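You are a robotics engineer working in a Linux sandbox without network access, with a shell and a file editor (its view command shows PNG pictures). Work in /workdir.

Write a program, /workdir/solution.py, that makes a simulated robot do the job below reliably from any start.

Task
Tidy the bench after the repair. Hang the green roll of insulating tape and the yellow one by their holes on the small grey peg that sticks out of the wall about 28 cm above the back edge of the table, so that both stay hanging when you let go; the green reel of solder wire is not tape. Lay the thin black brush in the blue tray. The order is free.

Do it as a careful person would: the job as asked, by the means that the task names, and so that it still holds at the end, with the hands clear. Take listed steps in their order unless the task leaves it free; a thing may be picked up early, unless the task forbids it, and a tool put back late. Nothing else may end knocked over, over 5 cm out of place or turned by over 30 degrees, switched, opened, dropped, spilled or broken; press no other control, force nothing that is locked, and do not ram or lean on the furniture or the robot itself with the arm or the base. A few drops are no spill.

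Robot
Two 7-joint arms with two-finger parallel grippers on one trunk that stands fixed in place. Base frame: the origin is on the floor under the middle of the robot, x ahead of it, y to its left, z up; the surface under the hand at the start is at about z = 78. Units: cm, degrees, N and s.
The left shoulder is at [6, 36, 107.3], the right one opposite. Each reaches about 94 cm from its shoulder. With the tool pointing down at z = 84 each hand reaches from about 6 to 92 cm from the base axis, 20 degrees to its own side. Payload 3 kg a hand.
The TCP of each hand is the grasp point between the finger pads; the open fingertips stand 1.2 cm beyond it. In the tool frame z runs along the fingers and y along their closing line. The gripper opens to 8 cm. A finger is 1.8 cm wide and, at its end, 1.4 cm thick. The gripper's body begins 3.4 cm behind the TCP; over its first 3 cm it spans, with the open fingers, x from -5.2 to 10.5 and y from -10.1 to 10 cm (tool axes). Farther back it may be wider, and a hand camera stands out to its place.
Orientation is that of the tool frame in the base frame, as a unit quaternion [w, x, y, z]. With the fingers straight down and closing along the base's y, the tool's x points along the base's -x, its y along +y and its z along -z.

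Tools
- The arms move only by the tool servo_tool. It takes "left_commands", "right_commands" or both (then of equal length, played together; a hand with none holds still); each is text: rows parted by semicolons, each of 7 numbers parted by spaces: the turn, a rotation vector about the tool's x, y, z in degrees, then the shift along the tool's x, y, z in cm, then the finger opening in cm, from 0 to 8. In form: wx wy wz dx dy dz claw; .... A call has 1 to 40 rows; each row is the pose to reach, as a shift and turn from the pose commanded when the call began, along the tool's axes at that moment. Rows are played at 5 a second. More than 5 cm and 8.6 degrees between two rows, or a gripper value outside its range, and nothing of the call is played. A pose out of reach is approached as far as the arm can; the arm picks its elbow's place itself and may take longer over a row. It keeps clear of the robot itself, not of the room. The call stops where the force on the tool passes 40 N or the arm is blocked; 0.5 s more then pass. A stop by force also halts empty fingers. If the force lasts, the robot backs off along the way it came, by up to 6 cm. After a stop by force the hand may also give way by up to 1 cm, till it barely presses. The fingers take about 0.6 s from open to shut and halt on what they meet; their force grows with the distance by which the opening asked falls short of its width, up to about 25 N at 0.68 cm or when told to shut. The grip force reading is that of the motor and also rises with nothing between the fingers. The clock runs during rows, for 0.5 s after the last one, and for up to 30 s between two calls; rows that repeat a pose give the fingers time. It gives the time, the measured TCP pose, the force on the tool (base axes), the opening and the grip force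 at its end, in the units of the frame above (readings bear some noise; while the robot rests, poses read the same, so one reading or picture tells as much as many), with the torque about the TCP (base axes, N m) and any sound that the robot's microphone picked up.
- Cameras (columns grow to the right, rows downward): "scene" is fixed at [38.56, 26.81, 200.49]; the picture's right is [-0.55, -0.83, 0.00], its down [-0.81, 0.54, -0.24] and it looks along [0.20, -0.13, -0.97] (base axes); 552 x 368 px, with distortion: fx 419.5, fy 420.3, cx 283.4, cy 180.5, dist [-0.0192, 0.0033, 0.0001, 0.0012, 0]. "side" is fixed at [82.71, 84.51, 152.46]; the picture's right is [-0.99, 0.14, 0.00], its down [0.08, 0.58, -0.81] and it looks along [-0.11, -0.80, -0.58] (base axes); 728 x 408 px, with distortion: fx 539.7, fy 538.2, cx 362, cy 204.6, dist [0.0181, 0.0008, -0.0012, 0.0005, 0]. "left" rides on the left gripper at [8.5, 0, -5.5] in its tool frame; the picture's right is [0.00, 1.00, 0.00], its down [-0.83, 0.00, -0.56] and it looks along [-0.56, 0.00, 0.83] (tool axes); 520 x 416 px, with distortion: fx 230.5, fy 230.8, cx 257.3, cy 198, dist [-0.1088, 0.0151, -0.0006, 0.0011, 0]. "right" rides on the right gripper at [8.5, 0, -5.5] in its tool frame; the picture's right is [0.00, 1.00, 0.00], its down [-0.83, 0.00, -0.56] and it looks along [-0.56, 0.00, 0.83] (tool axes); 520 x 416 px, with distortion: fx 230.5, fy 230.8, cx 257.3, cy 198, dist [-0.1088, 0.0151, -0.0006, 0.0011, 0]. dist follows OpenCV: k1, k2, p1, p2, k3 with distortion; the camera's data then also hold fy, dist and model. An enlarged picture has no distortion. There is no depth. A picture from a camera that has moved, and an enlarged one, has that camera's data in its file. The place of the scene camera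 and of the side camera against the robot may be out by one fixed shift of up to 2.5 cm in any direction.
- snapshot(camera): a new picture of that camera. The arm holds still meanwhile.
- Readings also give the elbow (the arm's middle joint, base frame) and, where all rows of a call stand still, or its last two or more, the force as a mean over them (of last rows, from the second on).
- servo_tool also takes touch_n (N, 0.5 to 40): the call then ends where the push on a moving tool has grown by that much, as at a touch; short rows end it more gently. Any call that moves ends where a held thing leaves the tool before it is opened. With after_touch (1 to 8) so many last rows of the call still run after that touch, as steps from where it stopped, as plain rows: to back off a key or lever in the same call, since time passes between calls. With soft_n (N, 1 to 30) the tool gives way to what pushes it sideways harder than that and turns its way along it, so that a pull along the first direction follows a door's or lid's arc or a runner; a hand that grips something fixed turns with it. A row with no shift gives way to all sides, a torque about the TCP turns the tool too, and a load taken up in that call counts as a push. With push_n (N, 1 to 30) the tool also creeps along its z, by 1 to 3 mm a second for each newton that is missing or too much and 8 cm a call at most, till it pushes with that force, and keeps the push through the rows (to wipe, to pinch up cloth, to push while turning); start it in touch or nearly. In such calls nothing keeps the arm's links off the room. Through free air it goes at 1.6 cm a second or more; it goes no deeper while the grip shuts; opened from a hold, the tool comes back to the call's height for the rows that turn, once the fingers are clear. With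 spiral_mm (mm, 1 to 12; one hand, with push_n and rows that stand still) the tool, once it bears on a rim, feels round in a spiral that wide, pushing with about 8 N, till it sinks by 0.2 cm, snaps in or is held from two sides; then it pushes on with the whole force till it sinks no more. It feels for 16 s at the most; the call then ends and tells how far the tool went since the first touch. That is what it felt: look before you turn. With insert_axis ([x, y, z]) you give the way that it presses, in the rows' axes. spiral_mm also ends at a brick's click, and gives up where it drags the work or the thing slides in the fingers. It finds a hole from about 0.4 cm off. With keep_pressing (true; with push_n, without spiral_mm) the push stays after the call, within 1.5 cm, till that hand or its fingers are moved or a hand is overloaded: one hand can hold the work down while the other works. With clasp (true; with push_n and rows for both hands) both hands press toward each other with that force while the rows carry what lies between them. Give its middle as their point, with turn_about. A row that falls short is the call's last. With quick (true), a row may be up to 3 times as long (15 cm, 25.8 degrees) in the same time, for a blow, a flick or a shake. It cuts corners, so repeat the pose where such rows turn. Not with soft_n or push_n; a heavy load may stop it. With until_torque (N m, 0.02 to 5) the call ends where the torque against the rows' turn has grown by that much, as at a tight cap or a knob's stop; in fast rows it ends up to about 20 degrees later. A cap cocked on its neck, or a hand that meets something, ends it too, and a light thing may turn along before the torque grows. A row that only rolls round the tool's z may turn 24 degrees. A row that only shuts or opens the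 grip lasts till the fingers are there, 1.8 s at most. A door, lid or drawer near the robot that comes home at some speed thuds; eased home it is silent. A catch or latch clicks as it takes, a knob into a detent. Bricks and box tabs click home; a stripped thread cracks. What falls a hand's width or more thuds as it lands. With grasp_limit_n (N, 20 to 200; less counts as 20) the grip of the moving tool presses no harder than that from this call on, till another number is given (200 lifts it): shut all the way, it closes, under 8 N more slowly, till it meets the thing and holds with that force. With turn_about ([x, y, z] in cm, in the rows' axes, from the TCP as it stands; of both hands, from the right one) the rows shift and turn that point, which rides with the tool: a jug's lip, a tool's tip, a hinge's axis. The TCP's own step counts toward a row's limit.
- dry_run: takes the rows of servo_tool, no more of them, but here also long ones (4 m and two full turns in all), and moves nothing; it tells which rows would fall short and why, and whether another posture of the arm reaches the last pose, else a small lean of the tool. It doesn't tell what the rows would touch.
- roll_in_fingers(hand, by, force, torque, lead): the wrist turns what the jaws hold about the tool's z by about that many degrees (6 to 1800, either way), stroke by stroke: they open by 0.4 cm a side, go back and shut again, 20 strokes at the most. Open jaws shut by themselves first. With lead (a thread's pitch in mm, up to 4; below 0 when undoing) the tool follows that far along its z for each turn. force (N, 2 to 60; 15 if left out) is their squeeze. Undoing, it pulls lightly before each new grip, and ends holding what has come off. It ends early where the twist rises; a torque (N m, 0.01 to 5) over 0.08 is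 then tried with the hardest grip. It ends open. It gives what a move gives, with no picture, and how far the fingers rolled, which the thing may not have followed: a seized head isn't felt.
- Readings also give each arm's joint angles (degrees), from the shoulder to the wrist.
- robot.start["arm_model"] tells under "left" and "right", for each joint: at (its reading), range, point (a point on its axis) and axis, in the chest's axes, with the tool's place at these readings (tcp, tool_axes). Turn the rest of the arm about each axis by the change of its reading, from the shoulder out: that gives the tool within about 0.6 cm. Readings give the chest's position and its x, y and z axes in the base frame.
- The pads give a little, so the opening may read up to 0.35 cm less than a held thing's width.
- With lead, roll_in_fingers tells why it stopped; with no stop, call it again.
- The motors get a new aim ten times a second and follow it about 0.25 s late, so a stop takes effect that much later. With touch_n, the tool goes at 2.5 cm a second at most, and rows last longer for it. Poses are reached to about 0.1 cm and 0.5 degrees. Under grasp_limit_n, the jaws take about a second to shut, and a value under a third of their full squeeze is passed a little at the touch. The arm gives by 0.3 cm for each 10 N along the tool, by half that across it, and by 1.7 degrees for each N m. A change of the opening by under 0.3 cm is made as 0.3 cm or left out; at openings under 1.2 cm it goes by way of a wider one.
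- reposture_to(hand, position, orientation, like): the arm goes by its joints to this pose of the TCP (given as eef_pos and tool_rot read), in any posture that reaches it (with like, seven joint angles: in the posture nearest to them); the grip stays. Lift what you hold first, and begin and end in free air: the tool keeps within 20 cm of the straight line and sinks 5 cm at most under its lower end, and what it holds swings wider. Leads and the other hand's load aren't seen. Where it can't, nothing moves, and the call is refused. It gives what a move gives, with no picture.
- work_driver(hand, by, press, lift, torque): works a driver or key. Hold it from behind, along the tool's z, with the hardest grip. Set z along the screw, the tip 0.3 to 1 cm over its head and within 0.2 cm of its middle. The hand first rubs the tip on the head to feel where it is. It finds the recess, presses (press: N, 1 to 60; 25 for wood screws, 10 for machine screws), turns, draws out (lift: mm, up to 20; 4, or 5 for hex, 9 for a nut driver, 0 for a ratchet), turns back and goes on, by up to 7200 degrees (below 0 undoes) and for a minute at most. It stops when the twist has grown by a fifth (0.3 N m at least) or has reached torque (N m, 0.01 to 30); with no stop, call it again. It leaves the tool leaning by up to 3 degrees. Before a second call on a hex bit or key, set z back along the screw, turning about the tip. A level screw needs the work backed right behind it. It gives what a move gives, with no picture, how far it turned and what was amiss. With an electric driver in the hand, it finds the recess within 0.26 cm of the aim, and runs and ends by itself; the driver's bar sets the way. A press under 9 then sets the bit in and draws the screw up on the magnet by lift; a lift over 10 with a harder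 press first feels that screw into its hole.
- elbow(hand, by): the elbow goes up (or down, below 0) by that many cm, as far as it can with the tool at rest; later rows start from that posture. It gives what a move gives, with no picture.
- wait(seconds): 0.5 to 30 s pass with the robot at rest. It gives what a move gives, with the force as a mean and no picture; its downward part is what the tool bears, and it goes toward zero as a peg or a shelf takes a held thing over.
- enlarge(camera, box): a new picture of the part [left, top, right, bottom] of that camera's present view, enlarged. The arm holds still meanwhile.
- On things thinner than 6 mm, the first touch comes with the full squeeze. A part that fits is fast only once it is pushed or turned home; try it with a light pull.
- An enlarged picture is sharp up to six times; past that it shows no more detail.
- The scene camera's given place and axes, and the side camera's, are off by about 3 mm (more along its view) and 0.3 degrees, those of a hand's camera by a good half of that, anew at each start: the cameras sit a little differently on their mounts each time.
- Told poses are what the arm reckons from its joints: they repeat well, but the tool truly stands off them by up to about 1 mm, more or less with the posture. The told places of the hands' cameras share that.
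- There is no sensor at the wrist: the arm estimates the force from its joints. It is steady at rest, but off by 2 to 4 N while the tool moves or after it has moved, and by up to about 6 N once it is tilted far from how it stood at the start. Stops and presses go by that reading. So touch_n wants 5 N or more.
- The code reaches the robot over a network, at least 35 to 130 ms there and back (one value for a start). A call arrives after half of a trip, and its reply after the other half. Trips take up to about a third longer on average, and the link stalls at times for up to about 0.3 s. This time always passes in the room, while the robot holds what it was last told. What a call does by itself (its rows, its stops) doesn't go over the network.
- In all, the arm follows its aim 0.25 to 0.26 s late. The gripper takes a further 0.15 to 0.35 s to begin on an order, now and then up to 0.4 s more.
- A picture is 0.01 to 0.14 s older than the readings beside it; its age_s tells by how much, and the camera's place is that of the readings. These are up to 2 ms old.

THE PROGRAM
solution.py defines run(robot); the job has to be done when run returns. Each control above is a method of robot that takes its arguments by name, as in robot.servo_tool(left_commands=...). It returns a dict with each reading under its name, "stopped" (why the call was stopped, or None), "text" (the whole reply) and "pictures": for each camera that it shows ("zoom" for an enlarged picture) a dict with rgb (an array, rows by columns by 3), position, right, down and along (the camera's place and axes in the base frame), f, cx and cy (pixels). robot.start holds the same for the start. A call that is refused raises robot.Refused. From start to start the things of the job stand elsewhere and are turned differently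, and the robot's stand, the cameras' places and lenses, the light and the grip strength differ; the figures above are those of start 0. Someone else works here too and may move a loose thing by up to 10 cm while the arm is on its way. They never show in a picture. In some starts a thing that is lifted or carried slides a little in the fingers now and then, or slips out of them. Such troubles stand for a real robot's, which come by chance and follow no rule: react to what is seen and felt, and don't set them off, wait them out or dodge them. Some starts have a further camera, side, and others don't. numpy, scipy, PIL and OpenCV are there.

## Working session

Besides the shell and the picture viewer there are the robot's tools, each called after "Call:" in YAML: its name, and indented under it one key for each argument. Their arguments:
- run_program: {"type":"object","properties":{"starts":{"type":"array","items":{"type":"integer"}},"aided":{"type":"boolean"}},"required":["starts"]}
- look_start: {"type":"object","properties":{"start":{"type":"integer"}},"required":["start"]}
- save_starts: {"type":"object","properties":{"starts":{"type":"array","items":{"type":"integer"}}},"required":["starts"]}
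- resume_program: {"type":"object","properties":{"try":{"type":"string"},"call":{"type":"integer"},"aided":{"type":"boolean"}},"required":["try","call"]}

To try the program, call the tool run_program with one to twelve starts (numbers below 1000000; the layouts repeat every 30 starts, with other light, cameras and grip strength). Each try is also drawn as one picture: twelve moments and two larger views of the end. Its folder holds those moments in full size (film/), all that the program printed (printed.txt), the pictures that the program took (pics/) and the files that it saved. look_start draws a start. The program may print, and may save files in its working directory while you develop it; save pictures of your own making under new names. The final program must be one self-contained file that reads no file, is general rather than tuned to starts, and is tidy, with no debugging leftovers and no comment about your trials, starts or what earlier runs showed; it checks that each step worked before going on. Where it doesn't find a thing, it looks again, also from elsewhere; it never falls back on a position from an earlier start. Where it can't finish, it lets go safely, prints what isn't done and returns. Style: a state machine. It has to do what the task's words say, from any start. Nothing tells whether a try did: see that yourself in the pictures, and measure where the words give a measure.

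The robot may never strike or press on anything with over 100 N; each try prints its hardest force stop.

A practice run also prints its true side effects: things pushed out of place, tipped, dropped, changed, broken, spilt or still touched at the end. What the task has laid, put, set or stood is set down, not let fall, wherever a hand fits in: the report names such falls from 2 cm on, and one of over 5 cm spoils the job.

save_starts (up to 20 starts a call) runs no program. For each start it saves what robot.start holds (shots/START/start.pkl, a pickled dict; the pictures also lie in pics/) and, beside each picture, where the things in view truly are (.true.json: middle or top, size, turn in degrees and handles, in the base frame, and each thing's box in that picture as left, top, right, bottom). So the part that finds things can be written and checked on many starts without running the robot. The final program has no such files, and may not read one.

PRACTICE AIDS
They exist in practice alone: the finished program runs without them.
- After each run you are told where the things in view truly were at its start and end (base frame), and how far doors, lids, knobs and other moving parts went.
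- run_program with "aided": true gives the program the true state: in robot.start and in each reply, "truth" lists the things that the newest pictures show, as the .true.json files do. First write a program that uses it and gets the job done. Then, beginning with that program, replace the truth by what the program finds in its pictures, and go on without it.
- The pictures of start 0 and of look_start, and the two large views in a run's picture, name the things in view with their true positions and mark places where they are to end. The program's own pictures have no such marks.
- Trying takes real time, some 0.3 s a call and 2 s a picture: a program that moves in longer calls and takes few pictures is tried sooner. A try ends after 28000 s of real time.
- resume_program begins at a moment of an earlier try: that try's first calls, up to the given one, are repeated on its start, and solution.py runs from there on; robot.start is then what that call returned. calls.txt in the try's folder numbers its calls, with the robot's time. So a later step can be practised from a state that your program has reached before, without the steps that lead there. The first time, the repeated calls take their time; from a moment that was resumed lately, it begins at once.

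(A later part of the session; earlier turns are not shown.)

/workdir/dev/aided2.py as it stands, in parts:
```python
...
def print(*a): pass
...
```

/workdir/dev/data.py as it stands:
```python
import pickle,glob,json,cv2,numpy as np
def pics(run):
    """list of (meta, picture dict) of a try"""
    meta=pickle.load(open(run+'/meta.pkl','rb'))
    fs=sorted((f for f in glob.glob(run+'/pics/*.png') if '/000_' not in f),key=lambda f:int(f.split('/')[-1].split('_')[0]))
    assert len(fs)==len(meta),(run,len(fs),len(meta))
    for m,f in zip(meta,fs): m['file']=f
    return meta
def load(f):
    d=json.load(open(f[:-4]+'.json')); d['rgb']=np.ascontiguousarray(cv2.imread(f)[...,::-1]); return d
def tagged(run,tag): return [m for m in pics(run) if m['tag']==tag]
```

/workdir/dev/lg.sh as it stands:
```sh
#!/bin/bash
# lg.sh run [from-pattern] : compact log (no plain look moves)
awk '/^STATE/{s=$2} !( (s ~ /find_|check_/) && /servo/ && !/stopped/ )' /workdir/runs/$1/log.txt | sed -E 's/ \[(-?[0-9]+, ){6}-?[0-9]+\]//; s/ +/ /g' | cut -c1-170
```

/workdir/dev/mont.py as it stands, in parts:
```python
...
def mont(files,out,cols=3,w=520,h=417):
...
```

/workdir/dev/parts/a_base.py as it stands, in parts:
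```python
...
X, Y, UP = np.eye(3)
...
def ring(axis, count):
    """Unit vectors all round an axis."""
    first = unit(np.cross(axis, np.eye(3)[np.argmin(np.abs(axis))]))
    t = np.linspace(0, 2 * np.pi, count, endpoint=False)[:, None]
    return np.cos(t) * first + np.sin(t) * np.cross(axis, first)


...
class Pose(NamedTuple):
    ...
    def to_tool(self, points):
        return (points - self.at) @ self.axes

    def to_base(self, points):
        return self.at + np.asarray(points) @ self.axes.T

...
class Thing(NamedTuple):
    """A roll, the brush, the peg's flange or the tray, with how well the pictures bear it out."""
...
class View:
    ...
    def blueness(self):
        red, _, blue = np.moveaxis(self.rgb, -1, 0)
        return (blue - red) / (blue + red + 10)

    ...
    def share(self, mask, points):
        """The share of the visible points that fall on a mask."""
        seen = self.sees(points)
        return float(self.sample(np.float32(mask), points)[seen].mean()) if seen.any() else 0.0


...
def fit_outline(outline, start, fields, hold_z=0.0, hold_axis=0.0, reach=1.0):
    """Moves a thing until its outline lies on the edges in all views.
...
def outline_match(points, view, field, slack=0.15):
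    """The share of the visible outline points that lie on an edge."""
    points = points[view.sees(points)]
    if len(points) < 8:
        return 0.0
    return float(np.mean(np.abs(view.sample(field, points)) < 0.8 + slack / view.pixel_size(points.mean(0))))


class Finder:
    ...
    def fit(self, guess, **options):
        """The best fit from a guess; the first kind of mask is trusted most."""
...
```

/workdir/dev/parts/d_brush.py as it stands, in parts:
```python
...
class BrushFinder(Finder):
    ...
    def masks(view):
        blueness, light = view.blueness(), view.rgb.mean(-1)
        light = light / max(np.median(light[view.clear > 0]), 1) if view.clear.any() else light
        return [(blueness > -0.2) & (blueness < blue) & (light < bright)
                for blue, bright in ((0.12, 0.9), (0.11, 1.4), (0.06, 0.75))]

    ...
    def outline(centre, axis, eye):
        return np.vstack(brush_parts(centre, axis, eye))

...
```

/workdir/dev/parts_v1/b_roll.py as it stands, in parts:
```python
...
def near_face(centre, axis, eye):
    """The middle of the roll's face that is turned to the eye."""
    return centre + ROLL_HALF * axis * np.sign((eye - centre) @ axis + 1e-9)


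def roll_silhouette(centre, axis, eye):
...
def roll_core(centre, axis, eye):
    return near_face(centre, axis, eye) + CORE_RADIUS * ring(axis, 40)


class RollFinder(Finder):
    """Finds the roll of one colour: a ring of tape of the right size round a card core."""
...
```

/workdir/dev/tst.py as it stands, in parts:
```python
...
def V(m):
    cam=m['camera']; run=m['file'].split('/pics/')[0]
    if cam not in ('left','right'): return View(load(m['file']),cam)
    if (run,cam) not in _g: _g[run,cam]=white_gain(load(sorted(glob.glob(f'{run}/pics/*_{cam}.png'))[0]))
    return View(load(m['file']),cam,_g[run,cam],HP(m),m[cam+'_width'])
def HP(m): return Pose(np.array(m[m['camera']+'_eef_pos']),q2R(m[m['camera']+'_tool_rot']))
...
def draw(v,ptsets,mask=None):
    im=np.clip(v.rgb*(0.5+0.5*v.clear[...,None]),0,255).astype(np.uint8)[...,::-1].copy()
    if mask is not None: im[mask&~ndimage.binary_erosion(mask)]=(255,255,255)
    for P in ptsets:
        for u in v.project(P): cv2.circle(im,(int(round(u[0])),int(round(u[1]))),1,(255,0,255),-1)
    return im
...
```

Call:
run_program:
  starts: [16,17,18,30,31,32,35,37,38,42]
  aided: true

```text
start 16: the program ran to its end; ended at 188 s after 162 calls; force stops 0; side effects: none; picture: runs/012_start16/film.png
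truly, at the start (base frame, cm): insulating tape middle [74.5, 16.5, 78.9], turned -90.0 degrees; tape peg top [101.0, 25.0, 106.5], turned -90.0 degrees; insulating tape middle [66.5, 16.0, 78.9], turned -90.0 degrees; anti-static brush middle [35.2, 0.8, 78.7], turned -133.0 degrees; parts tray top [32.0, -37.0, 78.3], turned 0.0 degrees; heating plate middle [56.0, 33.5, 81.5], turned -90.0 degrees; spray bottle trigger middle [92.5, 40.7, 100.5], turned to -0.0 degrees (shut 0.0, open 20.0); heating plate dial middle [48.6, 27.3, 81.1], turned to 0.0 degrees (shut 0.0, open 270.0); glue spreader middle [56.8, -26.1, 78.6], turned -88.0 degrees; yellow and red screwdriver middle [58.8, -9.3, 80.8], turned -75.0 degrees; brown leather phone sleeve middle [66.6, -24.5, 78.2], turned -102.0 degrees; press crank middle [81.5, 49.9, 90.2], turned to 0.0 degrees (shut 0.0, open 1440.0); cell tester slider middle [52.3, 19.4, 80.7], slid to -0.0 (shut 0.0, open 0.4); remote exit key middle [61.5, -12.2, 79.7], slid to -0.0 (shut 0.0, open 0.1); remote play key middle [64.2, -11.8, 79.7], slid to -0.0 (shut 0.0, open 0.1); screen glue pot middle [66.5, -35.5, 78.6], turned -90.0 degrees
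truly, at the end (base frame, cm): insulating tape middle [102.3, 25.0, 104.7], turned 88.0 degrees; tape peg top [101.0, 25.0, 106.5], turned -90.0 degrees; insulating tape middle [100.1, 25.0, 104.9], turned -3.0 degrees; anti-static brush middle [36.9, -36.4, 79.1], turned 90.0 degrees; parts tray top [32.0, -37.0, 78.3], turned 0.0 degrees; ultrasonic bath lid middle [57.6, 65.0, 90.1], turned to -0.0 degrees (shut 0.0, open 105.0); heating plate middle [56.0, 33.5, 81.5], turned -90.0 degrees; charger start key middle [47.3, -46.3, 79.7], slid to -0.0 (shut 0.0, open 0.2); battery charger middle [53.5, -43.5, 79.9], turned -90.0 degrees; spare phone battery middle [50.0, -34.4, 78.2], turned -88.0 degrees; green circuit board middle [49.5, 50.5, 78.1], turned -10.0 degrees; soldering iron middle [62.4, -58.5, 82.1], turned 90.0 degrees; polishing sponge middle [33.0, 45.0, 78.9]; soldering iron lead middle [58.8, -52.6, 78.8]; spare phone battery middle [32.0, -42.0, 78.6], turned 2.0 degrees; parts tray middle [32.0, -37.0, 80.0], turned 0.0 degrees
truly, parts that move: spray bottle trigger turns from 0 (shut) to 20 (open) degrees: -0 at the start, -0 to -0 on the way, -0 at the end; heating plate dial turns from 0 (shut) to 270 (open) degrees: 0 at the start, 0 to 0 on the way, 0 at the end; press crank turns from 0 (shut) to 1440 (open) degrees: 0 at the start, 0 to 0 on the way, 0 at the end; cell tester slider slides from 0 (shut) to 4 (open) mm: -0 at the start, -0 to -0 on the way, -0 at the end; remote exit key slides from 0 (shut) to 1 (open) mm: -0 at the start, -0 to -0 on the way, -0 at the end; remote play key slides from 0 (shut) to 1 (open) mm: -0 at the start, -0 to -0 on the way, -0 at the end; charger start key slides from 0 (shut) to 2 (open)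 mm: -0 at the start, -0 to -0 on the way, -0 at the end; press platen slides from 0 (shut) to 24 (open) mm: 0 at the start, 0 to 0 on the way, 0 at the end
Setback with the green roll: it is not seen to lie where it did.

start 17: the program ran to its end; ended at 214 s after 175 calls; force stops 0; side effects: none; picture: runs/012_start17/film.png
truly, at the start (base frame, cm): insulating tape middle [74.5, 16.5, 78.9], turned -90.0 degrees; tape peg top [101.0, 25.0, 106.5], turned -90.0 degrees; insulating tape middle [66.5, 16.0, 78.9], turned -90.0 degrees; anti-static brush middle [34.2, -3.8, 78.7], turned -55.0 degrees; parts tray top [32.0, -37.0, 78.3], turned 0.0 degrees; remote last key middle [52.7, -13.0, 79.7], slid to -0.0 (shut 0.0, open 0.1); yellow and red screwdriver middle [58.8, -9.3, 80.8], turned -75.0 degrees; remote number nine key middle [53.8, -12.8, 79.7], slid to -0.0 (shut 0.0, open 0.1); remote number zero key middle [52.5, -11.4, 79.7], slid to -0.0 (shut 0.0, open 0.1); remote number eight key middle [53.6, -11.2, 79.7], slid to -0.0 (shut 0.0, open 0.1); remote number six key middle [54.9, -12.7, 79.7], slid to -0.0 (shut 0.0, open 0.1); remote list key middle [52.3, -9.8, 79.7], slid to -0.0 (shut 0.0, open 0.1); remote number five key middle [54.7, -11.1, 79.7], slid to -0.0 (shut 0.0, open 0.1); remote number three key middle [56.0, -12.6, 79.7], slid to -0.0 (shut 0.0, open 0.1); remote number seven key middle [53.4, -9.7, 79.7], slid to -0.0 (shut 0.0, open 0.1); remote number two key middle [55.9, -11.0, 79.7], slid to -0.0 (shut 0.0, open 0.1)
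truly, at the end (base frame, cm): insulating tape middle [102.3, 24.9, 104.7], turned 82.0 degrees; tape peg top [101.0, 25.0, 106.5], turned -90.0 degrees; insulating tape middle [100.0, 24.9, 104.9], turned 40.0 degrees; anti-static brush middle [36.8, -35.7, 79.1], turned -91.0 degrees; parts tray top [32.0, -37.0, 78.3], turned 0.0 degrees; ultrasonic bath lid middle [57.6, 65.0, 90.1], turned to -0.0 degrees (shut 0.0, open 105.0); heating plate middle [56.0, 33.5, 81.5], turned -90.0 degrees; charger start key middle [47.3, -46.3, 79.7], slid to -0.0 (shut 0.0, open 0.2); battery charger middle [53.5, -43.5, 79.9], turned -90.0 degrees; heating plate dial middle [48.6, 27.3, 81.1], turned to 0.0 degrees (shut 0.0, open 270.0); spare phone battery middle [50.0, -34.4, 78.2], turned -88.0 degrees; green circuit board middle [49.5, 50.5, 78.1], turned -10.0 degrees; soldering iron middle [62.4, -58.5, 82.1], turned 90.0 degrees; polishing sponge middle [33.0, 45.0, 78.9]; soldering iron lead middle [58.8, -52.6, 78.8]; spare phone battery middle [32.0, -42.0, 78.6], turned 2.0 degrees
truly, parts that move: remote last key slides from 0 (shut) to 1 (open) mm: -0 at the start, -0 to -0 on the way, -0 at the end; remote number nine key slides from 0 (shut) to 1 (open) mm: -0 at the start, -0 to -0 on the way, -0 at the end; remote number zero key slides from 0 (shut) to 1 (open) mm: -0 at the start, -0 to -0 on the way, -0 at the end; remote number eight key slides from 0 (shut) to 1 (open) mm: -0 at the start, -0 to -0 on the way, -0 at the end; remote number six key slides from 0 (shut) to 1 (open) mm: -0 at the start, -0 to -0 on the way, -0 at the end; remote list key slides from 0 (shut) to 1 (open) mm: -0 at the start, -0 to -0 on the way, -0 at the end; remote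 number five key slides from 0 (shut) to 1 (open) mm: -0 at the start, -0 to -0 on the way, -0 at the end; remote number three key slides from 0 (shut) to 1 (open) mm: -0 at the start, -0 to -0 on the way, -0 at the end
Setback with the brush: it is not seen to lie where it did.

start 18: the program ran to its end; ended at 177 s after 142 calls; force stops 0; side effects: none; picture: runs/012_start18/film.png
truly, at the start (base frame, cm): insulating tape middle [74.8, 19.2, 78.9], turned 168.0 degrees; tape peg top [101.0, 25.0, 106.5], turned -90.0 degrees; insulating tape middle [66.5, 16.0, 78.9], turned -90.0 degrees; anti-static brush middle [33.6, 1.0, 78.7], turned 117.0 degrees; parts tray top [32.0, -37.0, 78.3], turned 0.0 degrees; yellow and red screwdriver middle [58.8, -9.3, 80.8], turned -75.0 degrees; heating plate dial middle [48.6, 27.3, 81.1], turned to 0.0 degrees (shut 0.0, open 270.0); heating plate middle [56.0, 33.5, 81.5], turned -90.0 degrees; remote text key middle [57.2, -12.4, 79.7], slid to -0.0 (shut 0.0, open 0.1); remote channel down key middle [58.5, -12.3, 79.7], slid to -0.0 (shut 0.0, open 0.1); remote number three key middle [56.0, -12.6, 79.7], slid to -0.0 (shut 0.0, open 0.1); remote number six key middle [54.9, -12.7, 79.7], slid to -0.0 (shut 0.0, open 0.1); remote mute key middle [57.1, -10.9, 79.7], slid to -0.0 (shut 0.0, open 0.1); remote exit key middle [61.5, -12.2, 79.7], slid to -0.0 (shut 0.0, open 0.1); remote number nine key middle [53.8, -12.8, 79.7], slid to -0.0 (shut 0.0, open 0.1); remote number two key middle [55.9, -11.0, 79.7], slid to -0.0 (shut 0.0, open 0.1)
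truly, at the end (base frame, cm): insulating tape middle [102.7, 25.0, 104.7], turned -88.0 degrees; tape peg top [101.0, 25.0, 106.5], turned -90.0 degrees; insulating tape middle [100.7, 25.0, 104.8], turned 82.0 degrees; anti-static brush middle [36.9, -35.6, 79.1], turned 90.0 degrees; parts tray top [32.0, -37.0, 78.3], turned 0.0 degrees; ultrasonic bath lid middle [57.6, 65.0, 90.1], turned to -0.0 degrees (shut 0.0, open 105.0); heating plate middle [56.0, 33.5, 81.5], turned -90.0 degrees; charger start key middle [47.3, -46.3, 79.7], slid to -0.0 (shut 0.0, open 0.2); battery charger middle [53.5, -43.5, 79.9], turned -90.0 degrees; heating plate dial middle [48.6, 27.3, 81.1], turned to 0.0 degrees (shut 0.0, open 270.0); spare phone battery middle [50.0, -34.4, 78.2], turned -88.0 degrees; green circuit board middle [49.5, 50.5, 78.1], turned -10.0 degrees; soldering iron middle [62.4, -58.5, 82.1], turned 90.0 degrees; soldering iron lead middle [58.8, -52.6, 78.8]; polishing sponge middle [33.0, 45.0, 78.9]; spare phone battery middle [32.0, -42.0, 78.6], turned 2.0 degrees
truly, parts that move: heating plate dial turns from 0 (shut) to 270 (open) degrees: 0 at the start, 0 to 0 on the way, 0 at the end; remote text key slides from 0 (shut) to 1 (open) mm: -0 at the start, -0 to -0 on the way, -0 at the end; remote channel down key slides from 0 (shut) to 1 (open) mm: -0 at the start, -0 to -0 on the way, -0 at the end; remote number three key slides from 0 (shut) to 1 (open) mm: -0 at the start, -0 to -0 on the way, -0 at the end; remote number six key slides from 0 (shut) to 1 (open) mm: -0 at the start, -0 to -0 on the way, -0 at the end; remote mute key slides from 0 (shut) to 1 (open) mm: -0 at the start, -0 to -0 on the way, -0 at the end; remote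 exit key slides from 0 (shut) to 1 (open) mm: -0 at the start, -0 to -0 on the way, -0 at the end; remote number nine key slides from 0 (shut) to 1 (open) mm: -0 at the start, -0 to -0 on the way, -0 at the end

start 30: the program ran to its end; ended at 196 s after 162 calls; force stops 0; side effects: none; picture: runs/012_start30/film.png
truly, at the start (base frame, cm): insulating tape middle [74.5, 26.5, 78.9], turned -90.0 degrees; tape peg top [101.0, 35.0, 106.5], turned -90.0 degrees; insulating tape middle [66.5, 26.0, 78.9], turned -90.0 degrees; anti-static brush middle [36.5, 3.8, 78.7], turned -157.0 degrees; parts tray top [32.0, -27.0, 78.3], turned 0.0 degrees; yellow and red screwdriver middle [58.8, 0.7, 80.8], turned -75.0 degrees; glue spreader middle [56.8, -16.1, 78.6], turned -88.0 degrees; remote text key middle [57.3, -2.4, 79.7], slid to -0.0 (shut 0.0, open 0.1); remote channel down key middle [58.5, -2.3, 79.7], slid to -0.0 (shut 0.0, open 0.1); remote number three key middle [56.0, -2.6, 79.7], slid to -0.0 (shut 0.0, open 0.1); remote number six key middle [54.9, -2.7, 79.7], slid to -0.0 (shut 0.0, open 0.1); remote exit key middle [61.5, -2.2, 79.7], slid to -0.0 (shut 0.0, open 0.1); remote number nine key middle [53.8, -2.8, 79.7], slid to -0.0 (shut 0.0, open 0.1); remote last key middle [52.7, -3.0, 79.7], slid to -0.0 (shut 0.0, open 0.1); remote right arrow key middle [62.8, -1.4, 79.7], slid to -0.0 (shut 0.0, open 0.1); remote mute key middle [57.1, -0.9, 79.7], slid to -0.0 (shut 0.0, open 0.1)
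truly, at the end (base frame, cm): insulating tape middle [102.3, 35.0, 104.7], turned 84.0 degrees; tape peg top [101.0, 35.0, 106.5], turned -90.0 degrees; insulating tape middle [100.0, 35.0, 104.9], turned 13.0 degrees; anti-static brush middle [36.7, -25.0, 79.1], turned -90.0 degrees; parts tray top [32.0, -27.0, 78.3], turned 0.0 degrees; heating plate dial middle [48.6, 37.3, 81.1], turned to 0.0 degrees (shut 0.0, open 270.0); heating plate middle [56.0, 43.5, 81.5], turned -90.0 degrees; soldering iron middle [62.4, -48.5, 82.1], turned 90.0 degrees; charger start key middle [47.3, -36.3, 79.7], slid to -0.0 (shut 0.0, open 0.2); battery charger middle [53.5, -33.5, 79.9], turned -90.0 degrees; cell tester slider middle [52.3, 29.3, 80.7], slid to -0.0 (shut 0.0, open 0.4); soldering iron lead middle [58.8, -42.6, 78.8]; cell tester middle [50.5, 26.5, 79.4], turned -90.0 degrees; soldering iron stand middle [60.8, -48.5, 80.8], turned 90.0 degrees; triple-a cell middle [57.8, 26.5, 78.9], turned -90.0 degrees; spare phone battery middle [50.0, -24.4, 78.2], turned -88.0 degrees
truly, parts that move: remote text key slides from 0 (shut) to 1 (open) mm: -0 at the start, -0 to -0 on the way, -0 at the end; remote channel down key slides from 0 (shut) to 1 (open) mm: -0 at the start, -0 to -0 on the way, -0 at the end; remote number three key slides from 0 (shut) to 1 (open) mm: -0 at the start, -0 to -0 on the way, -0 at the end; remote number six key slides from 0 (shut) to 1 (open) mm: -0 at the start, -0 to -0 on the way, -0 at the end; remote exit key slides from 0 (shut) to 1 (open) mm: -0 at the start, -0 to -0 on the way, -0 at the end; remote number nine key slides from 0 (shut) to 1 (open) mm: -0 at the start, -0 to -0 on the way, -0 at the end; remote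 last key slides from 0 (shut) to 1 (open) mm: -0 at the start, -0 to -0 on the way, -0 at the end; remote right arrow key slides from 0 (shut) to 1 (open) mm: -0 at the start, -0 to -0 on the way, -0 at the end
Setback with the green roll: it is not seen to lie where it did.

start 31: the program ran to its end; ended at 181 s after 144 calls; force stops 0; side effects: none; picture: runs/012_start31/film.png
truly, at the start (base frame, cm): insulating tape middle [74.5, 16.5, 78.9], turned -90.0 degrees; tape peg top [101.0, 25.0, 106.5], turned -90.0 degrees; insulating tape middle [66.5, 16.0, 78.9], turned -90.0 degrees; anti-static brush middle [32.0, 12.9, 78.7], turned -30.0 degrees; parts tray top [32.0, -37.0, 78.3], turned 0.0 degrees; heating plate middle [56.0, 33.5, 81.5], turned -90.0 degrees; heating plate dial middle [48.6, 27.3, 81.1], turned to 0.0 degrees (shut 0.0, open 270.0); cell tester slider middle [52.3, 19.3, 80.7], slid to -0.0 (shut 0.0, open 0.4); cell tester middle [50.5, 16.5, 79.4], turned -90.0 degrees; triple-a cell middle [57.8, 16.5, 78.9], turned -90.0 degrees; triple-a cell middle [59.5, 16.5, 78.9], turned -90.0 degrees; yellow and red screwdriver middle [58.8, -9.3, 80.8], turned -75.0 degrees; triple-a cell middle [61.2, 16.5, 78.9], turned -90.0 degrees; cell dish middle [59.5, 16.5, 78.7], turned -90.0 degrees; remote play key middle [64.2, -11.9, 79.7], slid to -0.0 (shut 0.0, open 0.1); remote right arrow key middle [62.8, -11.4, 79.7], slid to -0.0 (shut 0.0, open 0.1)
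truly, at the end (base frame, cm): insulating tape middle [102.4, 25.0, 104.7], turned 69.0 degrees; tape peg top [101.0, 25.0, 106.5], turned -90.0 degrees; insulating tape middle [100.2, 24.9, 104.9], turned 53.0 degrees; anti-static brush middle [37.0, -35.7, 79.1], turned -91.0 degrees; parts tray top [32.0, -37.0, 78.3], turned 0.0 degrees; ultrasonic bath lid middle [57.6, 65.0, 90.1], turned to -0.0 degrees (shut 0.0, open 105.0); heating plate middle [56.0, 33.5, 81.5], turned -90.0 degrees; charger start key middle [47.3, -46.3, 79.7], slid to -0.0 (shut 0.0, open 0.2); battery charger middle [53.5, -43.5, 79.9], turned -90.0 degrees; heating plate dial middle [48.6, 27.3, 81.1], turned to 0.0 degrees (shut 0.0, open 270.0); spare phone battery middle [50.0, -34.4, 78.2], turned -88.0 degrees; green circuit board middle [49.5, 50.5, 78.1], turned -10.0 degrees; soldering iron middle [62.4, -58.5, 82.1], turned 90.0 degrees; soldering iron lead middle [58.8, -52.6, 78.8]; polishing sponge middle [33.0, 45.0, 78.9]; spare phone battery middle [32.0, -42.0, 78.6], turned 2.0 degrees
truly, parts that move: heating plate dial turns from 0 (shut) to 270 (open) degrees: 0 at the start, 0 to 0 on the way, 0 at the end; cell tester slider slides from 0 (shut) to 4 (open) mm: -0 at the start, -0 to -0 on the way, -0 at the end; remote play key slides from 0 (shut) to 1 (open) mm: -0 at the start, -0 to -0 on the way, -0 at the end; remote right arrow key slides from 0 (shut) to 1 (open) mm: -0 at the start, -0 to -0 on the way, -0 at the end; charger start key slides from 0 (shut) to 2 (open) mm: -0 at the start, -0 to -0 on the way, -0 at the end; spray bottle trigger turns from 0 (shut) to 20 (open) degrees: -0 at the start, -0 to -0 on the way, -0 at the end; press crank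 turns from 0 (shut) to 1440 (open) degrees: 0 at the start, 0 to 0 on the way, 0 at the end; press platen slides from 0 (shut) to 24 (open) mm: 0 at the start, 0 to 0 on the way, 0 at the end

start 32: the program ran to its end; ended at 205 s after 175 calls; force stops 0; side effects: none; picture: runs/012_start32/film.png
truly, at the start (base frame, cm): insulating tape middle [74.5, 21.5, 78.9], turned -90.0 degrees; tape peg top [101.0, 30.0, 106.5], turned -90.0 degrees; insulating tape middle [66.5, 21.0, 78.9], turned -90.0 degrees; anti-static brush middle [30.3, -11.9, 78.7], turned -13.0 degrees; parts tray top [32.0, -32.0, 78.3], turned 0.0 degrees; heating plate dial middle [48.6, 32.3, 81.1], turned to 0.0 degrees (shut 0.0, open 270.0); heating plate middle [56.0, 38.5, 81.5], turned -90.0 degrees; cell tester slider middle [52.3, 24.4, 80.7], slid to -0.0 (shut 0.0, open 0.4); triple-a cell middle [57.8, 21.5, 78.9], turned -90.0 degrees; cell tester middle [50.5, 21.5, 79.4], turned -90.0 degrees; triple-a cell middle [59.5, 21.5, 78.9], turned -90.0 degrees; triple-a cell middle [61.2, 21.5, 78.9], turned -90.0 degrees; cell dish middle [59.5, 21.5, 78.7], turned -90.0 degrees; yellow and red screwdriver middle [58.8, -4.3, 80.8], turned -75.0 degrees; glue spreader middle [56.8, -21.1, 78.6], turned -88.0 degrees; remote number three key middle [56.0, -7.6, 79.7], slid to -0.0 (shut 0.0, open 0.1)
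truly, at the end (base frame, cm): insulating tape middle [102.4, 30.0, 104.7], turned 82.0 degrees; tape peg top [101.0, 30.0, 106.5], turned -90.0 degrees; insulating tape middle [100.2, 30.0, 104.9], turned -12.0 degrees; anti-static brush middle [36.9, -32.0, 79.1], turned 90.0 degrees; parts tray top [32.0, -32.0, 78.3], turned 0.0 degrees; heating plate middle [56.0, 38.5, 81.5], turned -90.0 degrees; charger start key middle [47.3, -41.3, 79.7], slid to -0.0 (shut 0.0, open 0.2); battery charger middle [53.5, -38.5, 79.9], turned -90.0 degrees; soldering iron middle [62.4, -53.5, 82.1], turned 90.0 degrees; soldering iron lead middle [58.8, -47.6, 78.8]; cell tester slider middle [52.3, 24.4, 80.7], slid to -0.0 (shut 0.0, open 0.4); ultrasonic bath lid middle [57.6, 70.0, 90.1], turned to -0.0 degrees (shut 0.0, open 105.0); spare phone battery middle [50.0, -29.4, 78.2], turned -88.0 degrees; green circuit board middle [49.5, 55.5, 78.1], turned -10.0 degrees; spare phone battery middle [32.0, -37.0, 78.6], turned 2.0 degrees; polishing sponge middle [33.0, 50.0, 78.9]
truly, parts that move: heating plate dial turns from 0 (shut) to 270 (open) degrees: 0 at the start, 0 to 0 on the way, 0 at the end; cell tester slider slides from 0 (shut) to 4 (open) mm: -0 at the start, -0 to -0 on the way, -0 at the end; remote number three key slides from 0 (shut) to 1 (open) mm: -0 at the start, -0 to -0 on the way, -0 at the end; charger start key slides from 0 (shut) to 2 (open) mm: -0 at the start, -0 to -0 on the way, -0 at the end; spray bottle trigger turns from 0 (shut) to 20 (open) degrees: -0 at the start, -0 to -0 on the way, -0 at the end; press crank turns from 0 (shut) to 1440 (open) degrees: 0 at the start, 0 to 0 on the way, 0 at the end; label printer key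 slides from 0 (shut) to 2 (open) mm: -0 at the start, -0 to -0 on the way, -0 at the end; remote power key slides from 0 (shut) to 1 (open) mm: -0 at the start, -0 to -0 on the way, -0 at the end
Setback with the brush: it is not seen to lie where it did.

start 35: the program ran to its end; ended at 192 s after 162 calls; force stops 0; side effects: none; picture: runs/012_start35/film.png
truly, at the start (base frame, cm): insulating tape middle [74.5, 26.5, 78.9], turned -90.0 degrees; tape peg top [101.0, 35.0, 106.5], turned -90.0 degrees; insulating tape middle [66.5, 26.0, 78.9], turned -90.0 degrees; anti-static brush middle [28.7, -1.7, 78.7], turned -101.0 degrees; parts tray top [32.0, -27.0, 78.3], turned 0.0 degrees; heating plate dial middle [48.6, 37.3, 81.1], turned to 0.0 degrees (shut 0.0, open 270.0); cell tester slider middle [52.3, 29.3, 80.7], slid to -0.0 (shut 0.0, open 0.4); heating plate middle [56.0, 43.5, 81.5], turned -90.0 degrees; cell tester middle [50.5, 26.5, 79.4], turned -90.0 degrees; triple-a cell middle [57.8, 26.5, 78.9], turned -90.0 degrees; triple-a cell middle [59.5, 26.5, 78.9], turned -90.0 degrees; cell dish middle [59.5, 26.5, 78.7], turned -90.0 degrees; triple-a cell middle [61.2, 26.5, 78.9], turned -90.0 degrees; polishing sponge middle [33.0, 55.0, 78.9]; yellow and red screwdriver middle [58.8, 0.7, 80.8], turned -75.0 degrees; glue spreader middle [56.8, -16.1, 78.6], turned -88.0 degrees
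truly, at the end (base frame, cm): insulating tape middle [102.4, 35.0, 104.7], turned 82.0 degrees; tape peg top [101.0, 35.0, 106.5], turned -90.0 degrees; insulating tape middle [100.2, 35.0, 104.9], turned 90.0 degrees; anti-static brush middle [37.1, -25.2, 79.1], turned -90.0 degrees; parts tray top [32.0, -27.0, 78.3], turned 0.0 degrees; heating plate dial middle [48.6, 37.3, 81.1], turned to 0.0 degrees (shut 0.0, open 270.0); heating plate middle [56.0, 43.5, 81.5], turned -90.0 degrees; soldering iron middle [62.4, -48.5, 82.1], turned 90.0 degrees; charger start key middle [47.3, -36.3, 79.7], slid to -0.0 (shut 0.0, open 0.2); battery charger middle [53.5, -33.5, 79.9], turned -90.0 degrees; cell tester slider middle [52.3, 29.3, 80.7], slid to -0.0 (shut 0.0, open 0.4); soldering iron lead middle [58.8, -42.6, 78.8]; soldering iron stand middle [60.8, -48.5, 80.8], turned 90.0 degrees; cell tester middle [50.5, 26.5, 79.4], turned -90.0 degrees; triple-a cell middle [57.8, 26.5, 78.9], turned -90.0 degrees; spare phone battery middle [50.0, -24.4, 78.2], turned -88.0 degrees
truly, parts that move: heating plate dial turns from 0 (shut) to 270 (open) degrees: 0 at the start, 0 to 0 on the way, 0 at the end; cell tester slider slides from 0 (shut) to 4 (open) mm: -0 at the start, -0 to -0 on the way, -0 at the end; charger start key slides from 0 (shut) to 2 (open) mm: -0 at the start, -0 to -0 on the way, -0 at the end; spray bottle trigger turns from 0 (shut) to 20 (open) degrees: -0 at the start, -0 to -0 on the way, -0 at the end; press crank turns from 0 (shut) to 1440 (open) degrees: 0 at the start, 0 to 0 on the way, 0 at the end; label printer key slides from 0 (shut) to 2 (open) mm: -0 at the start, -0 to -0 on the way, -0 at the end; remote power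 key slides from 0 (shut) to 1 (open) mm: -0 at the start, -0 to -0 on the way, -0 at the end; remote last key slides from 0 (shut) to 1 (open) mm: -0 at the start, -0 to -0 on the way, -0 at the end
Setback with the yellow roll: it is not seen to lie where it did.

start 37: the program ran to its end; ended at 202 s after 162 calls; force stops 0; side effects: none; picture: runs/012_start37/film.png
truly, at the start (base frame, cm): insulating tape middle [74.6, 17.4, 78.9], turned -82.0 degrees; tape peg top [101.0, 25.0, 106.5], turned -90.0 degrees; insulating tape middle [66.5, 16.0, 78.9], turned -90.0 degrees; anti-static brush middle [26.4, 12.1, 78.7], turned -178.0 degrees; parts tray top [32.0, -37.0, 78.3], turned 0.0 degrees; yellow and red screwdriver middle [58.8, -9.3, 80.8], turned -75.0 degrees; remote guide key middle [66.1, -9.8, 79.7], slid to -0.0 (shut 0.0, open 0.1); remote up arrow key middle [63.7, -10.3, 79.7], slid to -0.0 (shut 0.0, open 0.1); remote play key middle [64.2, -11.9, 79.7], slid to -0.0 (shut 0.0, open 0.1); remote ok key middle [62.6, -10.4, 79.7], slid to -0.0 (shut 0.0, open 0.1); remote menu key middle [63.8, -8.4, 79.7], slid to -0.0 (shut 0.0, open 0.1); remote right arrow key middle [62.8, -11.4, 79.7], slid to -0.0 (shut 0.0, open 0.1); remote left arrow key middle [62.5, -9.3, 79.7], slid to -0.0 (shut 0.0, open 0.1); remote down arrow key middle [61.6, -10.5, 79.7], slid to -0.0 (shut 0.0, open 0.1); remote exit key middle [61.5, -12.2, 79.7], slid to -0.0 (shut 0.0, open 0.1); remote back key middle [61.1, -8.7, 79.7], slid to -0.0 (shut 0.0, open 0.1)
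truly, at the end (base frame, cm): insulating tape middle [102.3, 25.0, 104.7], turned -83.0 degrees; tape peg top [101.0, 25.0, 106.5], turned -90.0 degrees; insulating tape middle [100.1, 25.0, 104.9], turned 81.0 degrees; anti-static brush middle [36.7, -36.7, 79.1], turned 90.0 degrees; parts tray top [32.0, -37.0, 78.3], turned 0.0 degrees; ultrasonic bath lid middle [57.6, 65.0, 90.1], turned to -0.0 degrees (shut 0.0, open 105.0); heating plate middle [56.0, 33.5, 81.5], turned -90.0 degrees; charger start key middle [47.3, -46.3, 79.7], slid to -0.0 (shut 0.0, open 0.2); battery charger middle [53.5, -43.5, 79.9], turned -90.0 degrees; heating plate dial middle [48.6, 27.3, 81.1], turned to 0.0 degrees (shut 0.0, open 270.0); spare phone battery middle [50.0, -34.4, 78.2], turned -88.0 degrees; green circuit board middle [49.5, 50.5, 78.1], turned -10.0 degrees; soldering iron middle [62.4, -58.5, 82.1], turned 90.0 degrees; polishing sponge middle [33.0, 45.0, 78.9]; soldering iron lead middle [58.8, -52.6, 78.8]; spare phone battery middle [32.0, -42.0, 78.6], turned 2.0 degrees
truly, parts that move: remote guide key slides from 0 (shut) to 1 (open) mm: -0 at the start, -0 to -0 on the way, -0 at the end; remote up arrow key slides from 0 (shut) to 1 (open) mm: -0 at the start, -0 to -0 on the way, -0 at the end; remote play key slides from 0 (shut) to 1 (open) mm: -0 at the start, -0 to -0 on the way, -0 at the end; remote ok key slides from 0 (shut) to 1 (open) mm: -0 at the start, -0 to -0 on the way, -0 at the end; remote menu key slides from 0 (shut) to 1 (open) mm: -0 at the start, -0 to -0 on the way, -0 at the end; remote right arrow key slides from 0 (shut) to 1 (open) mm: -0 at the start, -0 to -0 on the way, -0 at the end; remote left arrow key slides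 from 0 (shut) to 1 (open) mm: -0 at the start, -0 to -0 on the way, -0 at the end; remote down arrow key slides from 0 (shut) to 1 (open) mm: -0 at the start, -0 to -0 on the way, -0 at the end
Setback with the green roll: it is not seen to lie where it did.

start 38: the program ran to its end; ended at 169 s after 144 calls; force stops 0; side effects: none; picture: runs/012_start38/film.png
truly, at the start (base frame, cm): insulating tape middle [74.5, 16.5, 78.9], turned -90.0 degrees; tape peg top [101.0, 25.0, 106.5], turned -90.0 degrees; insulating tape middle [66.5, 16.0, 78.9], turned -90.0 degrees; anti-static brush middle [28.6, 0.9, 78.7], turned 140.0 degrees; parts tray top [32.0, -37.0, 78.3], turned 0.0 degrees; heating plate middle [56.0, 33.5, 81.5], turned -90.0 degrees; heating plate dial middle [48.6, 27.3, 81.1], turned to 0.0 degrees (shut 0.0, open 270.0); cell tester slider middle [52.3, 19.3, 80.7], slid to -0.0 (shut 0.0, open 0.4); spray bottle trigger middle [92.5, 40.6, 100.5], turned to -0.0 degrees (shut 0.0, open 20.0); press crank middle [81.5, 49.9, 90.2], turned to 0.0 degrees (shut 0.0, open 1440.0); triple-a cell middle [57.8, 16.5, 78.9], turned -90.0 degrees; triple-a cell middle [59.5, 16.5, 78.9], turned -90.0 degrees; triple-a cell middle [61.2, 16.5, 78.9], turned -90.0 degrees; cell dish middle [59.5, 16.5, 78.7], turned -90.0 degrees; cell tester middle [50.5, 16.5, 79.4], turned -90.0 degrees; ultrasonic bath lid middle [57.6, 65.0, 90.1], turned to -0.0 degrees (shut 0.0, open 105.0)
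truly, at the end (base frame, cm): insulating tape middle [102.5, 25.0, 104.7], turned 85.0 degrees; tape peg top [101.0, 25.0, 106.5], turned -90.0 degrees; insulating tape middle [100.3, 25.0, 104.9], turned -70.0 degrees; anti-static brush middle [36.9, -36.6, 79.1], turned 90.0 degrees; parts tray top [32.0, -37.0, 78.3], turned 0.0 degrees; ultrasonic bath lid middle [57.6, 65.0, 90.1], turned to -0.0 degrees (shut 0.0, open 105.0); heating plate middle [56.0, 33.5, 81.5], turned -90.0 degrees; charger start key middle [47.3, -46.3, 79.7], slid to -0.0 (shut 0.0, open 0.2); battery charger middle [53.5, -43.5, 79.9], turned -90.0 degrees; heating plate dial middle [48.6, 27.3, 81.1], turned to 0.0 degrees (shut 0.0, open 270.0); spare phone battery middle [50.0, -34.4, 78.2], turned -88.0 degrees; green circuit board middle [49.5, 50.5, 78.1], turned -10.0 degrees; soldering iron middle [62.4, -58.5, 82.1], turned 90.0 degrees; soldering iron lead middle [58.8, -52.6, 78.8]; polishing sponge middle [33.0, 45.0, 78.9]; spare phone battery middle [32.0, -42.0, 78.6], turned 2.0 degrees
truly, parts that move: heating plate dial turns from 0 (shut) to 270 (open) degrees: 0 at the start, 0 to 0 on the way, 0 at the end; cell tester slider slides from 0 (shut) to 4 (open) mm: -0 at the start, -0 to -0 on the way, -0 at the end; spray bottle trigger turns from 0 (shut) to 20 (open) degrees: -0 at the start, -0 to -0 on the way, -0 at the end; press crank turns from 0 (shut) to 1440 (open) degrees: 0 at the start, 0 to 0 on the way, 0 at the end; ultrasonic bath lid turns from 0 (shut) to 105 (open) degrees: -0 at the start, -0 to -0 on the way, -0 at the end; charger start key slides from 0 (shut) to 2 (open) mm: -0 at the start, -0 to -0 on the way, -0 at the end; press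 platen slides from 0 (shut) to 24 (open) mm: 0 at the start, 0 to 0 on the way, 0 at the end; label printer key slides from 0 (shut) to 2 (open) mm: -0 at the start, -0 to -0 on the way, -0 at the end

start 42: the program ran to its end; ended at 174 s after 143 calls; force stops 0; side effects: none; picture: runs/012_start42/film.png
truly, at the start (base frame, cm): insulating tape middle [74.5, 16.5, 78.9], turned -90.0 degrees; tape peg top [101.0, 25.0, 106.5], turned -90.0 degrees; insulating tape middle [66.5, 16.0, 78.9], turned -90.0 degrees; anti-static brush middle [24.2, 3.2, 78.7], turned 117.0 degrees; parts tray top [32.0, -37.0, 78.3], turned 0.0 degrees; heating plate dial middle [48.6, 27.3, 81.1], turned to 0.0 degrees (shut 0.0, open 270.0); heating plate middle [56.0, 33.5, 81.5], turned -90.0 degrees; yellow and red screwdriver middle [58.8, -9.3, 80.8], turned -75.0 degrees
truly, at the end (base frame, cm): insulating tape middle [102.5, 25.0, 104.7], turned -7.0 degrees; tape peg top [101.0, 25.0, 106.5], turned -90.0 degrees; insulating tape middle [100.4, 24.9, 104.8], turned 33.0 degrees; anti-static brush middle [36.8, -36.8, 79.1], turned 90.0 degrees; parts tray top [32.0, -37.0, 78.3], turned 0.0 degrees; ultrasonic bath lid middle [57.6, 65.0, 90.1], turned to -0.0 degrees (shut 0.0, open 105.0); heating plate middle [56.0, 33.5, 81.5], turned -90.0 degrees; charger start key middle [47.3, -46.3, 79.7], slid to -0.0 (shut 0.0, open 0.2); battery charger middle [53.5, -43.5, 79.9], turned -90.0 degrees; spare phone battery middle [50.0, -34.4, 78.2], turned -88.0 degrees; green circuit board middle [49.5, 50.5, 78.1], turned -10.0 degrees; soldering iron middle [62.4, -58.5, 82.1], turned 90.0 degrees; polishing sponge middle [33.0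, 45.0, 78.9]; soldering iron lead middle [58.8, -52.6, 78.8]; spare phone battery middle [32.0, -42.0, 78.6], turned 2.0 degrees; parts tray middle [32.0, -37.0, 80.0], turned 0.0 degrees
truly, parts that move: heating plate dial turns from 0 (shut) to 270 (open) degrees: 0 at the start, 0 to 0 on the way, 0 at the end; charger start key slides from 0 (shut) to 2 (open) mm: -0 at the start, -0 to -0 on the way, -0 at the end; spray bottle trigger turns from 0 (shut) to 20 (open) degrees: -0 at the start, -0 to -0 on the way, -0 at the end; press crank turns from 0 (shut) to 1440 (open) degrees: 0 at the start, 0 to 0 on the way, 0 at the end; press platen slides from 0 (shut) to 24 (open) mm: 0 at the start, 0 to 0 on the way, 0 at the end; label printer key slides from 0 (shut) to 2 (open) mm: -0 at the start, -0 to -0 on the way, -0 at the end; cell tester slider slides from 0 (shut) to 4 (open) mm: -0 at the start, -0 to -0 on the way, -0 at the end; remote power key slides from 0 (shut) to 1 (open) mm: -0 at the start, -0 to -0 on the way, -0 at the end
```

```bash
cd /workdir; for s in 16 17 30 32 35 37; do echo == $s; bash dev/lg.sh 012_start$s | grep -B3 SETBACK | cut -c1-150; done; cat dev/pre_yellow.py; cat dev/sm.sh; bash dev/sm.sh 012 2>&1 | cut -c1-200
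```

```text
== 16
 #33 servo l 33.8 [74.33, 16.58, 81.06] w 8.01 F [0.7, -0.5, 2.1] stopped in row 8 (left hand): the force on the tool changed by as much as was asked;
 truth insu[74.5, 13.4, 78.9]/-91/0
 see [75.43 14.39 78.89] [-0. -0. 1.] 0.09 tool [-1.11 -2.17 2.19]
!! SETBACK GRIP_ROLL it is not seen to lie where it did
== 17
 #127 servo r 152.1 [34.68, -4.15, 79.38] w 3.62 F [0.1, -0.2, -0.8] 
 truth anti[26.2, -7.8, 78.7]/-60/0
 see [34.68 -2.64 78.77] [ 0.52 -0.85 -0. ] 0.0 tool [-1.22 -0.88 0.61]
!! SETBACK GRIP_BRUSH it is not seen to lie where it did
== 30
 #33 servo l 38.3 [74.65, 26.34, 81.09] w 7.99 F [-0.9, -0.2, -0.9] stopped in row 8 (left hand): the force on the tool changed by as much as was aske
 truth insu[73.8, 23.6, 78.9]/-91/0
 see [74.79 24.41 78.88] [-0. 0. 1.] 0.1 tool [-0.13 -1.92 2.22]
!! SETBACK GRIP_ROLL it is not seen to lie where it did
== 32
 #127 servo r 148.1 [30.91, -12.02, 79.36] w 3.6 F [0.0, 0.7, 0.6] 
 truth anti[33.9, -7.4, 78.7]/-11/0
 see [ 32.29 -13.57 78.83] [ 0.98 -0.19 0. ] 0.01 tool [-1.69 -1.2 0.52]
!! SETBACK GRIP_BRUSH it is not seen to lie where it did
== 35
 #73 servo l 83.3 [66.21, 25.85, 79.36] w 7.99 F [0.3, 0.6, 1.0] 
 truth insu[73.5, 26.4, 78.9]/-92/0
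 see [68.88 26.16 78.96] [ 0. -0. 1.] 0.0 tool [-2.67 0.31 0.4 ]
!! SETBACK GRIP_ROLL it is not seen to lie where it did
== 37
 #33 servo l 38.6 [74.64, 17.35, 81.14] w 8.01 F [0.1, 1.0, 3.3] stopped in row 8 (left hand): the force on the tool changed by as much as was asked; 
 truth insu[73.4, 14.6, 78.9]/-83/0
 see [75.56 14.11 78.88] [-0. 0. 1.] 0.04 tool [-1.73 -2.88 2.27]
!! SETBACK GRIP_ROLL it is not seen to lie where it did

_job_init = Job.__init__
def _init(self, robot):
    _job_init(self, robot)
    self.peg = Thing(np.array([104.7, PEG_Y, 106.05]), -X, 1.0)
    self.tasks[0].done = True
    self.tasks[2].done = True
    self.left.posture = [0, -23, 3, 114, 1, 89, 3]; self.right.posture = [21, 7, 5, 94, 0, 79, 26]
Job.__init__ = _init
#!/bin/bash
# sm.sh runprefix : one-line summaries
for d in /workdir/runs/$1*; do echo "== $(basename $d) $(grep RESULT $d/log.txt) dry=$(grep -c ' dry ' $d/log.txt)"; awk '/^STATE/{s=$2} /^   (peg|tray|found)/{printf "%s %s | ", $1, $NF} /^   plan/{printf "c%s | ", $NF} /^   see/{for(i=1;i<=NF;i++) if($i=="tool") printf "%s ", $(i-1)} /SETBACK/{printf "!! "} END{print ""}' $d/log.txt; done
== 012_start16 RESULT [(True, 1), (True, 0), (True, 0)] dry=0
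peg 0.93 | found 1.0 | c-0.0 | 0.99 0.09 !! found 1.0 | c0.97 | 0.98 1.0 1.0 0.94 0.92 found 0.99 | c1.43 | 0.97 0.94 0.99 0.74 0.68 tray 0.84 | found 1.0 | c0.09 | 1.0 0.98 0.9 c0.37 | 
== 012_start17 RESULT [(True, 0), (True, 0), (True, 1)] dry=0
peg 0.9 | found 1.0 | c-0.05 | 1.0 1.0 1.0 0.93 0.89 found 0.98 | c0.32 | 1.0 0.98 0.94 0.91 0.86 tray 0.83 | found 0.95 | c0.23 | 0.98 0.0 !! tray 0.83 | found 0.94 | c0.29 | 1.0 0.98 0.54 c0.4 | 
== 012_start18 RESULT [(True, 0), (True, 0), (True, 0)] dry=0
peg 0.93 | found 1.0 | c-0.04 | 0.97 1.0 1.0 1.0 0.91 found 0.99 | c0.1 | 0.92 0.61 0.58 1.0 0.93 tray 0.82 | found 1.0 | c0.21 | 1.0 0.97 1.0 c0.46 | 
== 012_start30 RESULT [(True, 1), (True, 0), (True, 0)] dry=0
peg 0.96 | found 1.0 | c0.02 | 0.98 0.1 !! found 1.0 | c0.19 | 1.0 1.0 0.95 0.94 0.89 found 1.0 | c0.1 | 0.95 0.94 0.94 0.93 0.85 tray 0.84 | found 0.99 | c0.41 | 1.0 1.0 0.79 c0.32 | 
== 012_start31 RESULT [(True, 0), (True, 0), (True, 0)] dry=1
peg 0.89 | found 1.0 | c-0.04 | 1.0 0.99 0.94 1.0 0.92 found 0.99 | c0.37 | 0.98 0.84 0.69 0.89 0.81 tray 0.84 | found 0.98 | c0.28 | 1.0 0.98 0.87 c0.69 | 
== 012_start32 RESULT [(True, 0), (True, 0), (True, 1)] dry=0
peg 0.94 | found 1.0 | c-0.04 | 0.98 1.0 1.0 0.94 0.89 found 0.99 | c0.13 | 0.95 0.91 1.0 0.91 0.9 tray 0.85 | found 0.98 | c0.44 | 1.0 0.01 !! tray 0.86 | found 0.97 | c0.17 | 0.98 1.0 1.0 c0.48 | 
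== 012_start35 RESULT [(True, 0), (True, 1), (True, 0)] dry=0
peg 0.89 | found 1.0 | c-0.03 | 0.97 0.98 1.0 1.0 0.92 found 0.99 | c0.19 | 0.9 0.0 !! found 1.0 | c0.53 | 0.97 0.93 0.94 0.93 0.85 tray 0.83 | found 1.0 | c0.13 | 1.0 0.98 1.0 c0.4 | 
== 012_start37 RESULT [(True, 1), (True, 0), (True, 0)] dry=0
peg 0.94 | found 1.0 | c-0.05 | 0.97 0.04 !! found 1.0 | c0.26 | 0.97 0.99 1.0 1.0 0.92 found 0.97 | c0.62 | 0.88 0.63 0.54 0.94 0.89 tray 0.85 | found 0.93 | c0.24 | 1.0 0.93 0.96 c0.94 | 
== 012_start38 RESULT [(True, 0), (True, 0), (True, 0)] dry=1
peg 0.89 | found 1.0 | c-0.01 | 0.96 1.0 0.95 1.0 0.92 found 1.0 | c0.45 | 0.9 0.92 0.81 0.93 0.84 tray 0.86 | found 1.0 | c0.24 | 1.0 0.97 0.49 c0.68 | 
== 012_start42 RESULT [(True, 0), (True, 0), (True, 0)] dry=1
peg 0.93 | found 1.0 | c0.04 | 0.99 1.0 1.0 0.98 0.89 found 0.99 | c0.35 | 0.95 0.94 0.94 0.94 0.81 tray 0.89 | found 0.91 | c0.39 | 1.0 1.0 0.93 c0.63 | 
```

```bash
cd /workdir; cat > dev/t9.py <<'E'
exec(open('/workdir/dev/tst.py').read())
ims=[]
for s in (37,18,31):
    ms=[m for m in pics(f'/workdir/runs/012_start{s}') if m['tag']=='grip_roll'][-2:]
    for m in ms:
        v=V(m); h=HP(m); F=RollFinder([v],'yellow')
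        r=F.fit(Thing(h.to_base([0,0,0.5]),UP))
        print(s,r.score,h.to_tool(r.centre))
        for fs in F.field_sets:
            t=fit_outline(F.outline,Thing(h.to_base([0,0,0.5]),UP),fs); f=fs[0][1]; sh=t.centre,t.axis,v.eye; face,out=near_face(*sh),ring(t.axis,40)
            print('   tape %.2f hollow %.2f card %.2f rim %.2f core %.2f'%(v.share(f<0,face+2.585*out),v.share(f>0,face+1.36*out),v.share(v.blueness()<-.04,face+1.885*out),outline_match(roll_silhouette(*sh),v,f),outline_match(roll_core(*sh),v,f)),h.to_tool(t.centre))
        if m is ms[-1]:
            ims+=[draw(v,[F.outline(r.centre,r.axis,v.eye)],F.masks(v)[k])[130:,80:440] for k in (0,1)]
mont(ims,'/workdir/view/m.png',2,480,381)
E
python3 dev/t9.py
```

```text
37 0.6314317880781746 [ 0.1  -0.13  0.48]
   tape 0.46 hollow 1.00 card 0.95 rim 0.52 core 0.15 [-0.46  0.14  1.38]
   tape 0.77 hollow 0.99 card 1.00 rim 0.74 core 0.80 [ 0.1  -0.13  0.48]
37 0.5440871158324647 [ 0.23 -0.02  0.36]
   tape 0.81 hollow 0.00 card 1.00 rim 0.82 core 0.42 [-1.3   0.14  3.79]
   tape 0.68 hollow 1.00 card 1.00 rim 0.76 core 0.65 [ 0.23 -0.02  0.36]
18 0.6664953816419136 [ 0.08 -0.14  0.18]
   tape 0.61 hollow 1.00 card 1.00 rim 0.47 core 0.60 [-0.51  0.07  0.59]
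   tape 0.82 hollow 1.00 card 1.00 rim 0.68 core 0.90 [ 0.08 -0.14  0.18]
18 0.5820958985296585 [0.22 0.13 0.09]
   tape 0.88 hollow 0.00 card 1.00 rim 0.71 core 0.38 [-0.94  1.1   3.08]
   tape 0.68 hollow 1.00 card 1.00 rim 0.84 core 0.68 [0.22 0.13 0.09]
31 0.8734078904867094 [-0.12  0.    0.34]
   tape 0.73 hollow 1.00 card 1.00 rim 0.65 core 0.75 [-0.2   0.06  0.43]
   tape 0.93 hollow 1.00 card 1.00 rim 0.93 core 1.00 [-0.12  0.    0.34]
31 0.6948694698740501 [ 0.18 -0.05  0.18]
   tape 0.60 hollow 1.00 card 1.00 rim 0.72 core 0.62 [0.12 0.01 0.28]
   tape 0.78 hollow 1.00 card 1.00 rim 0.85 core 0.82 [ 0.18 -0.05  0.18]
```

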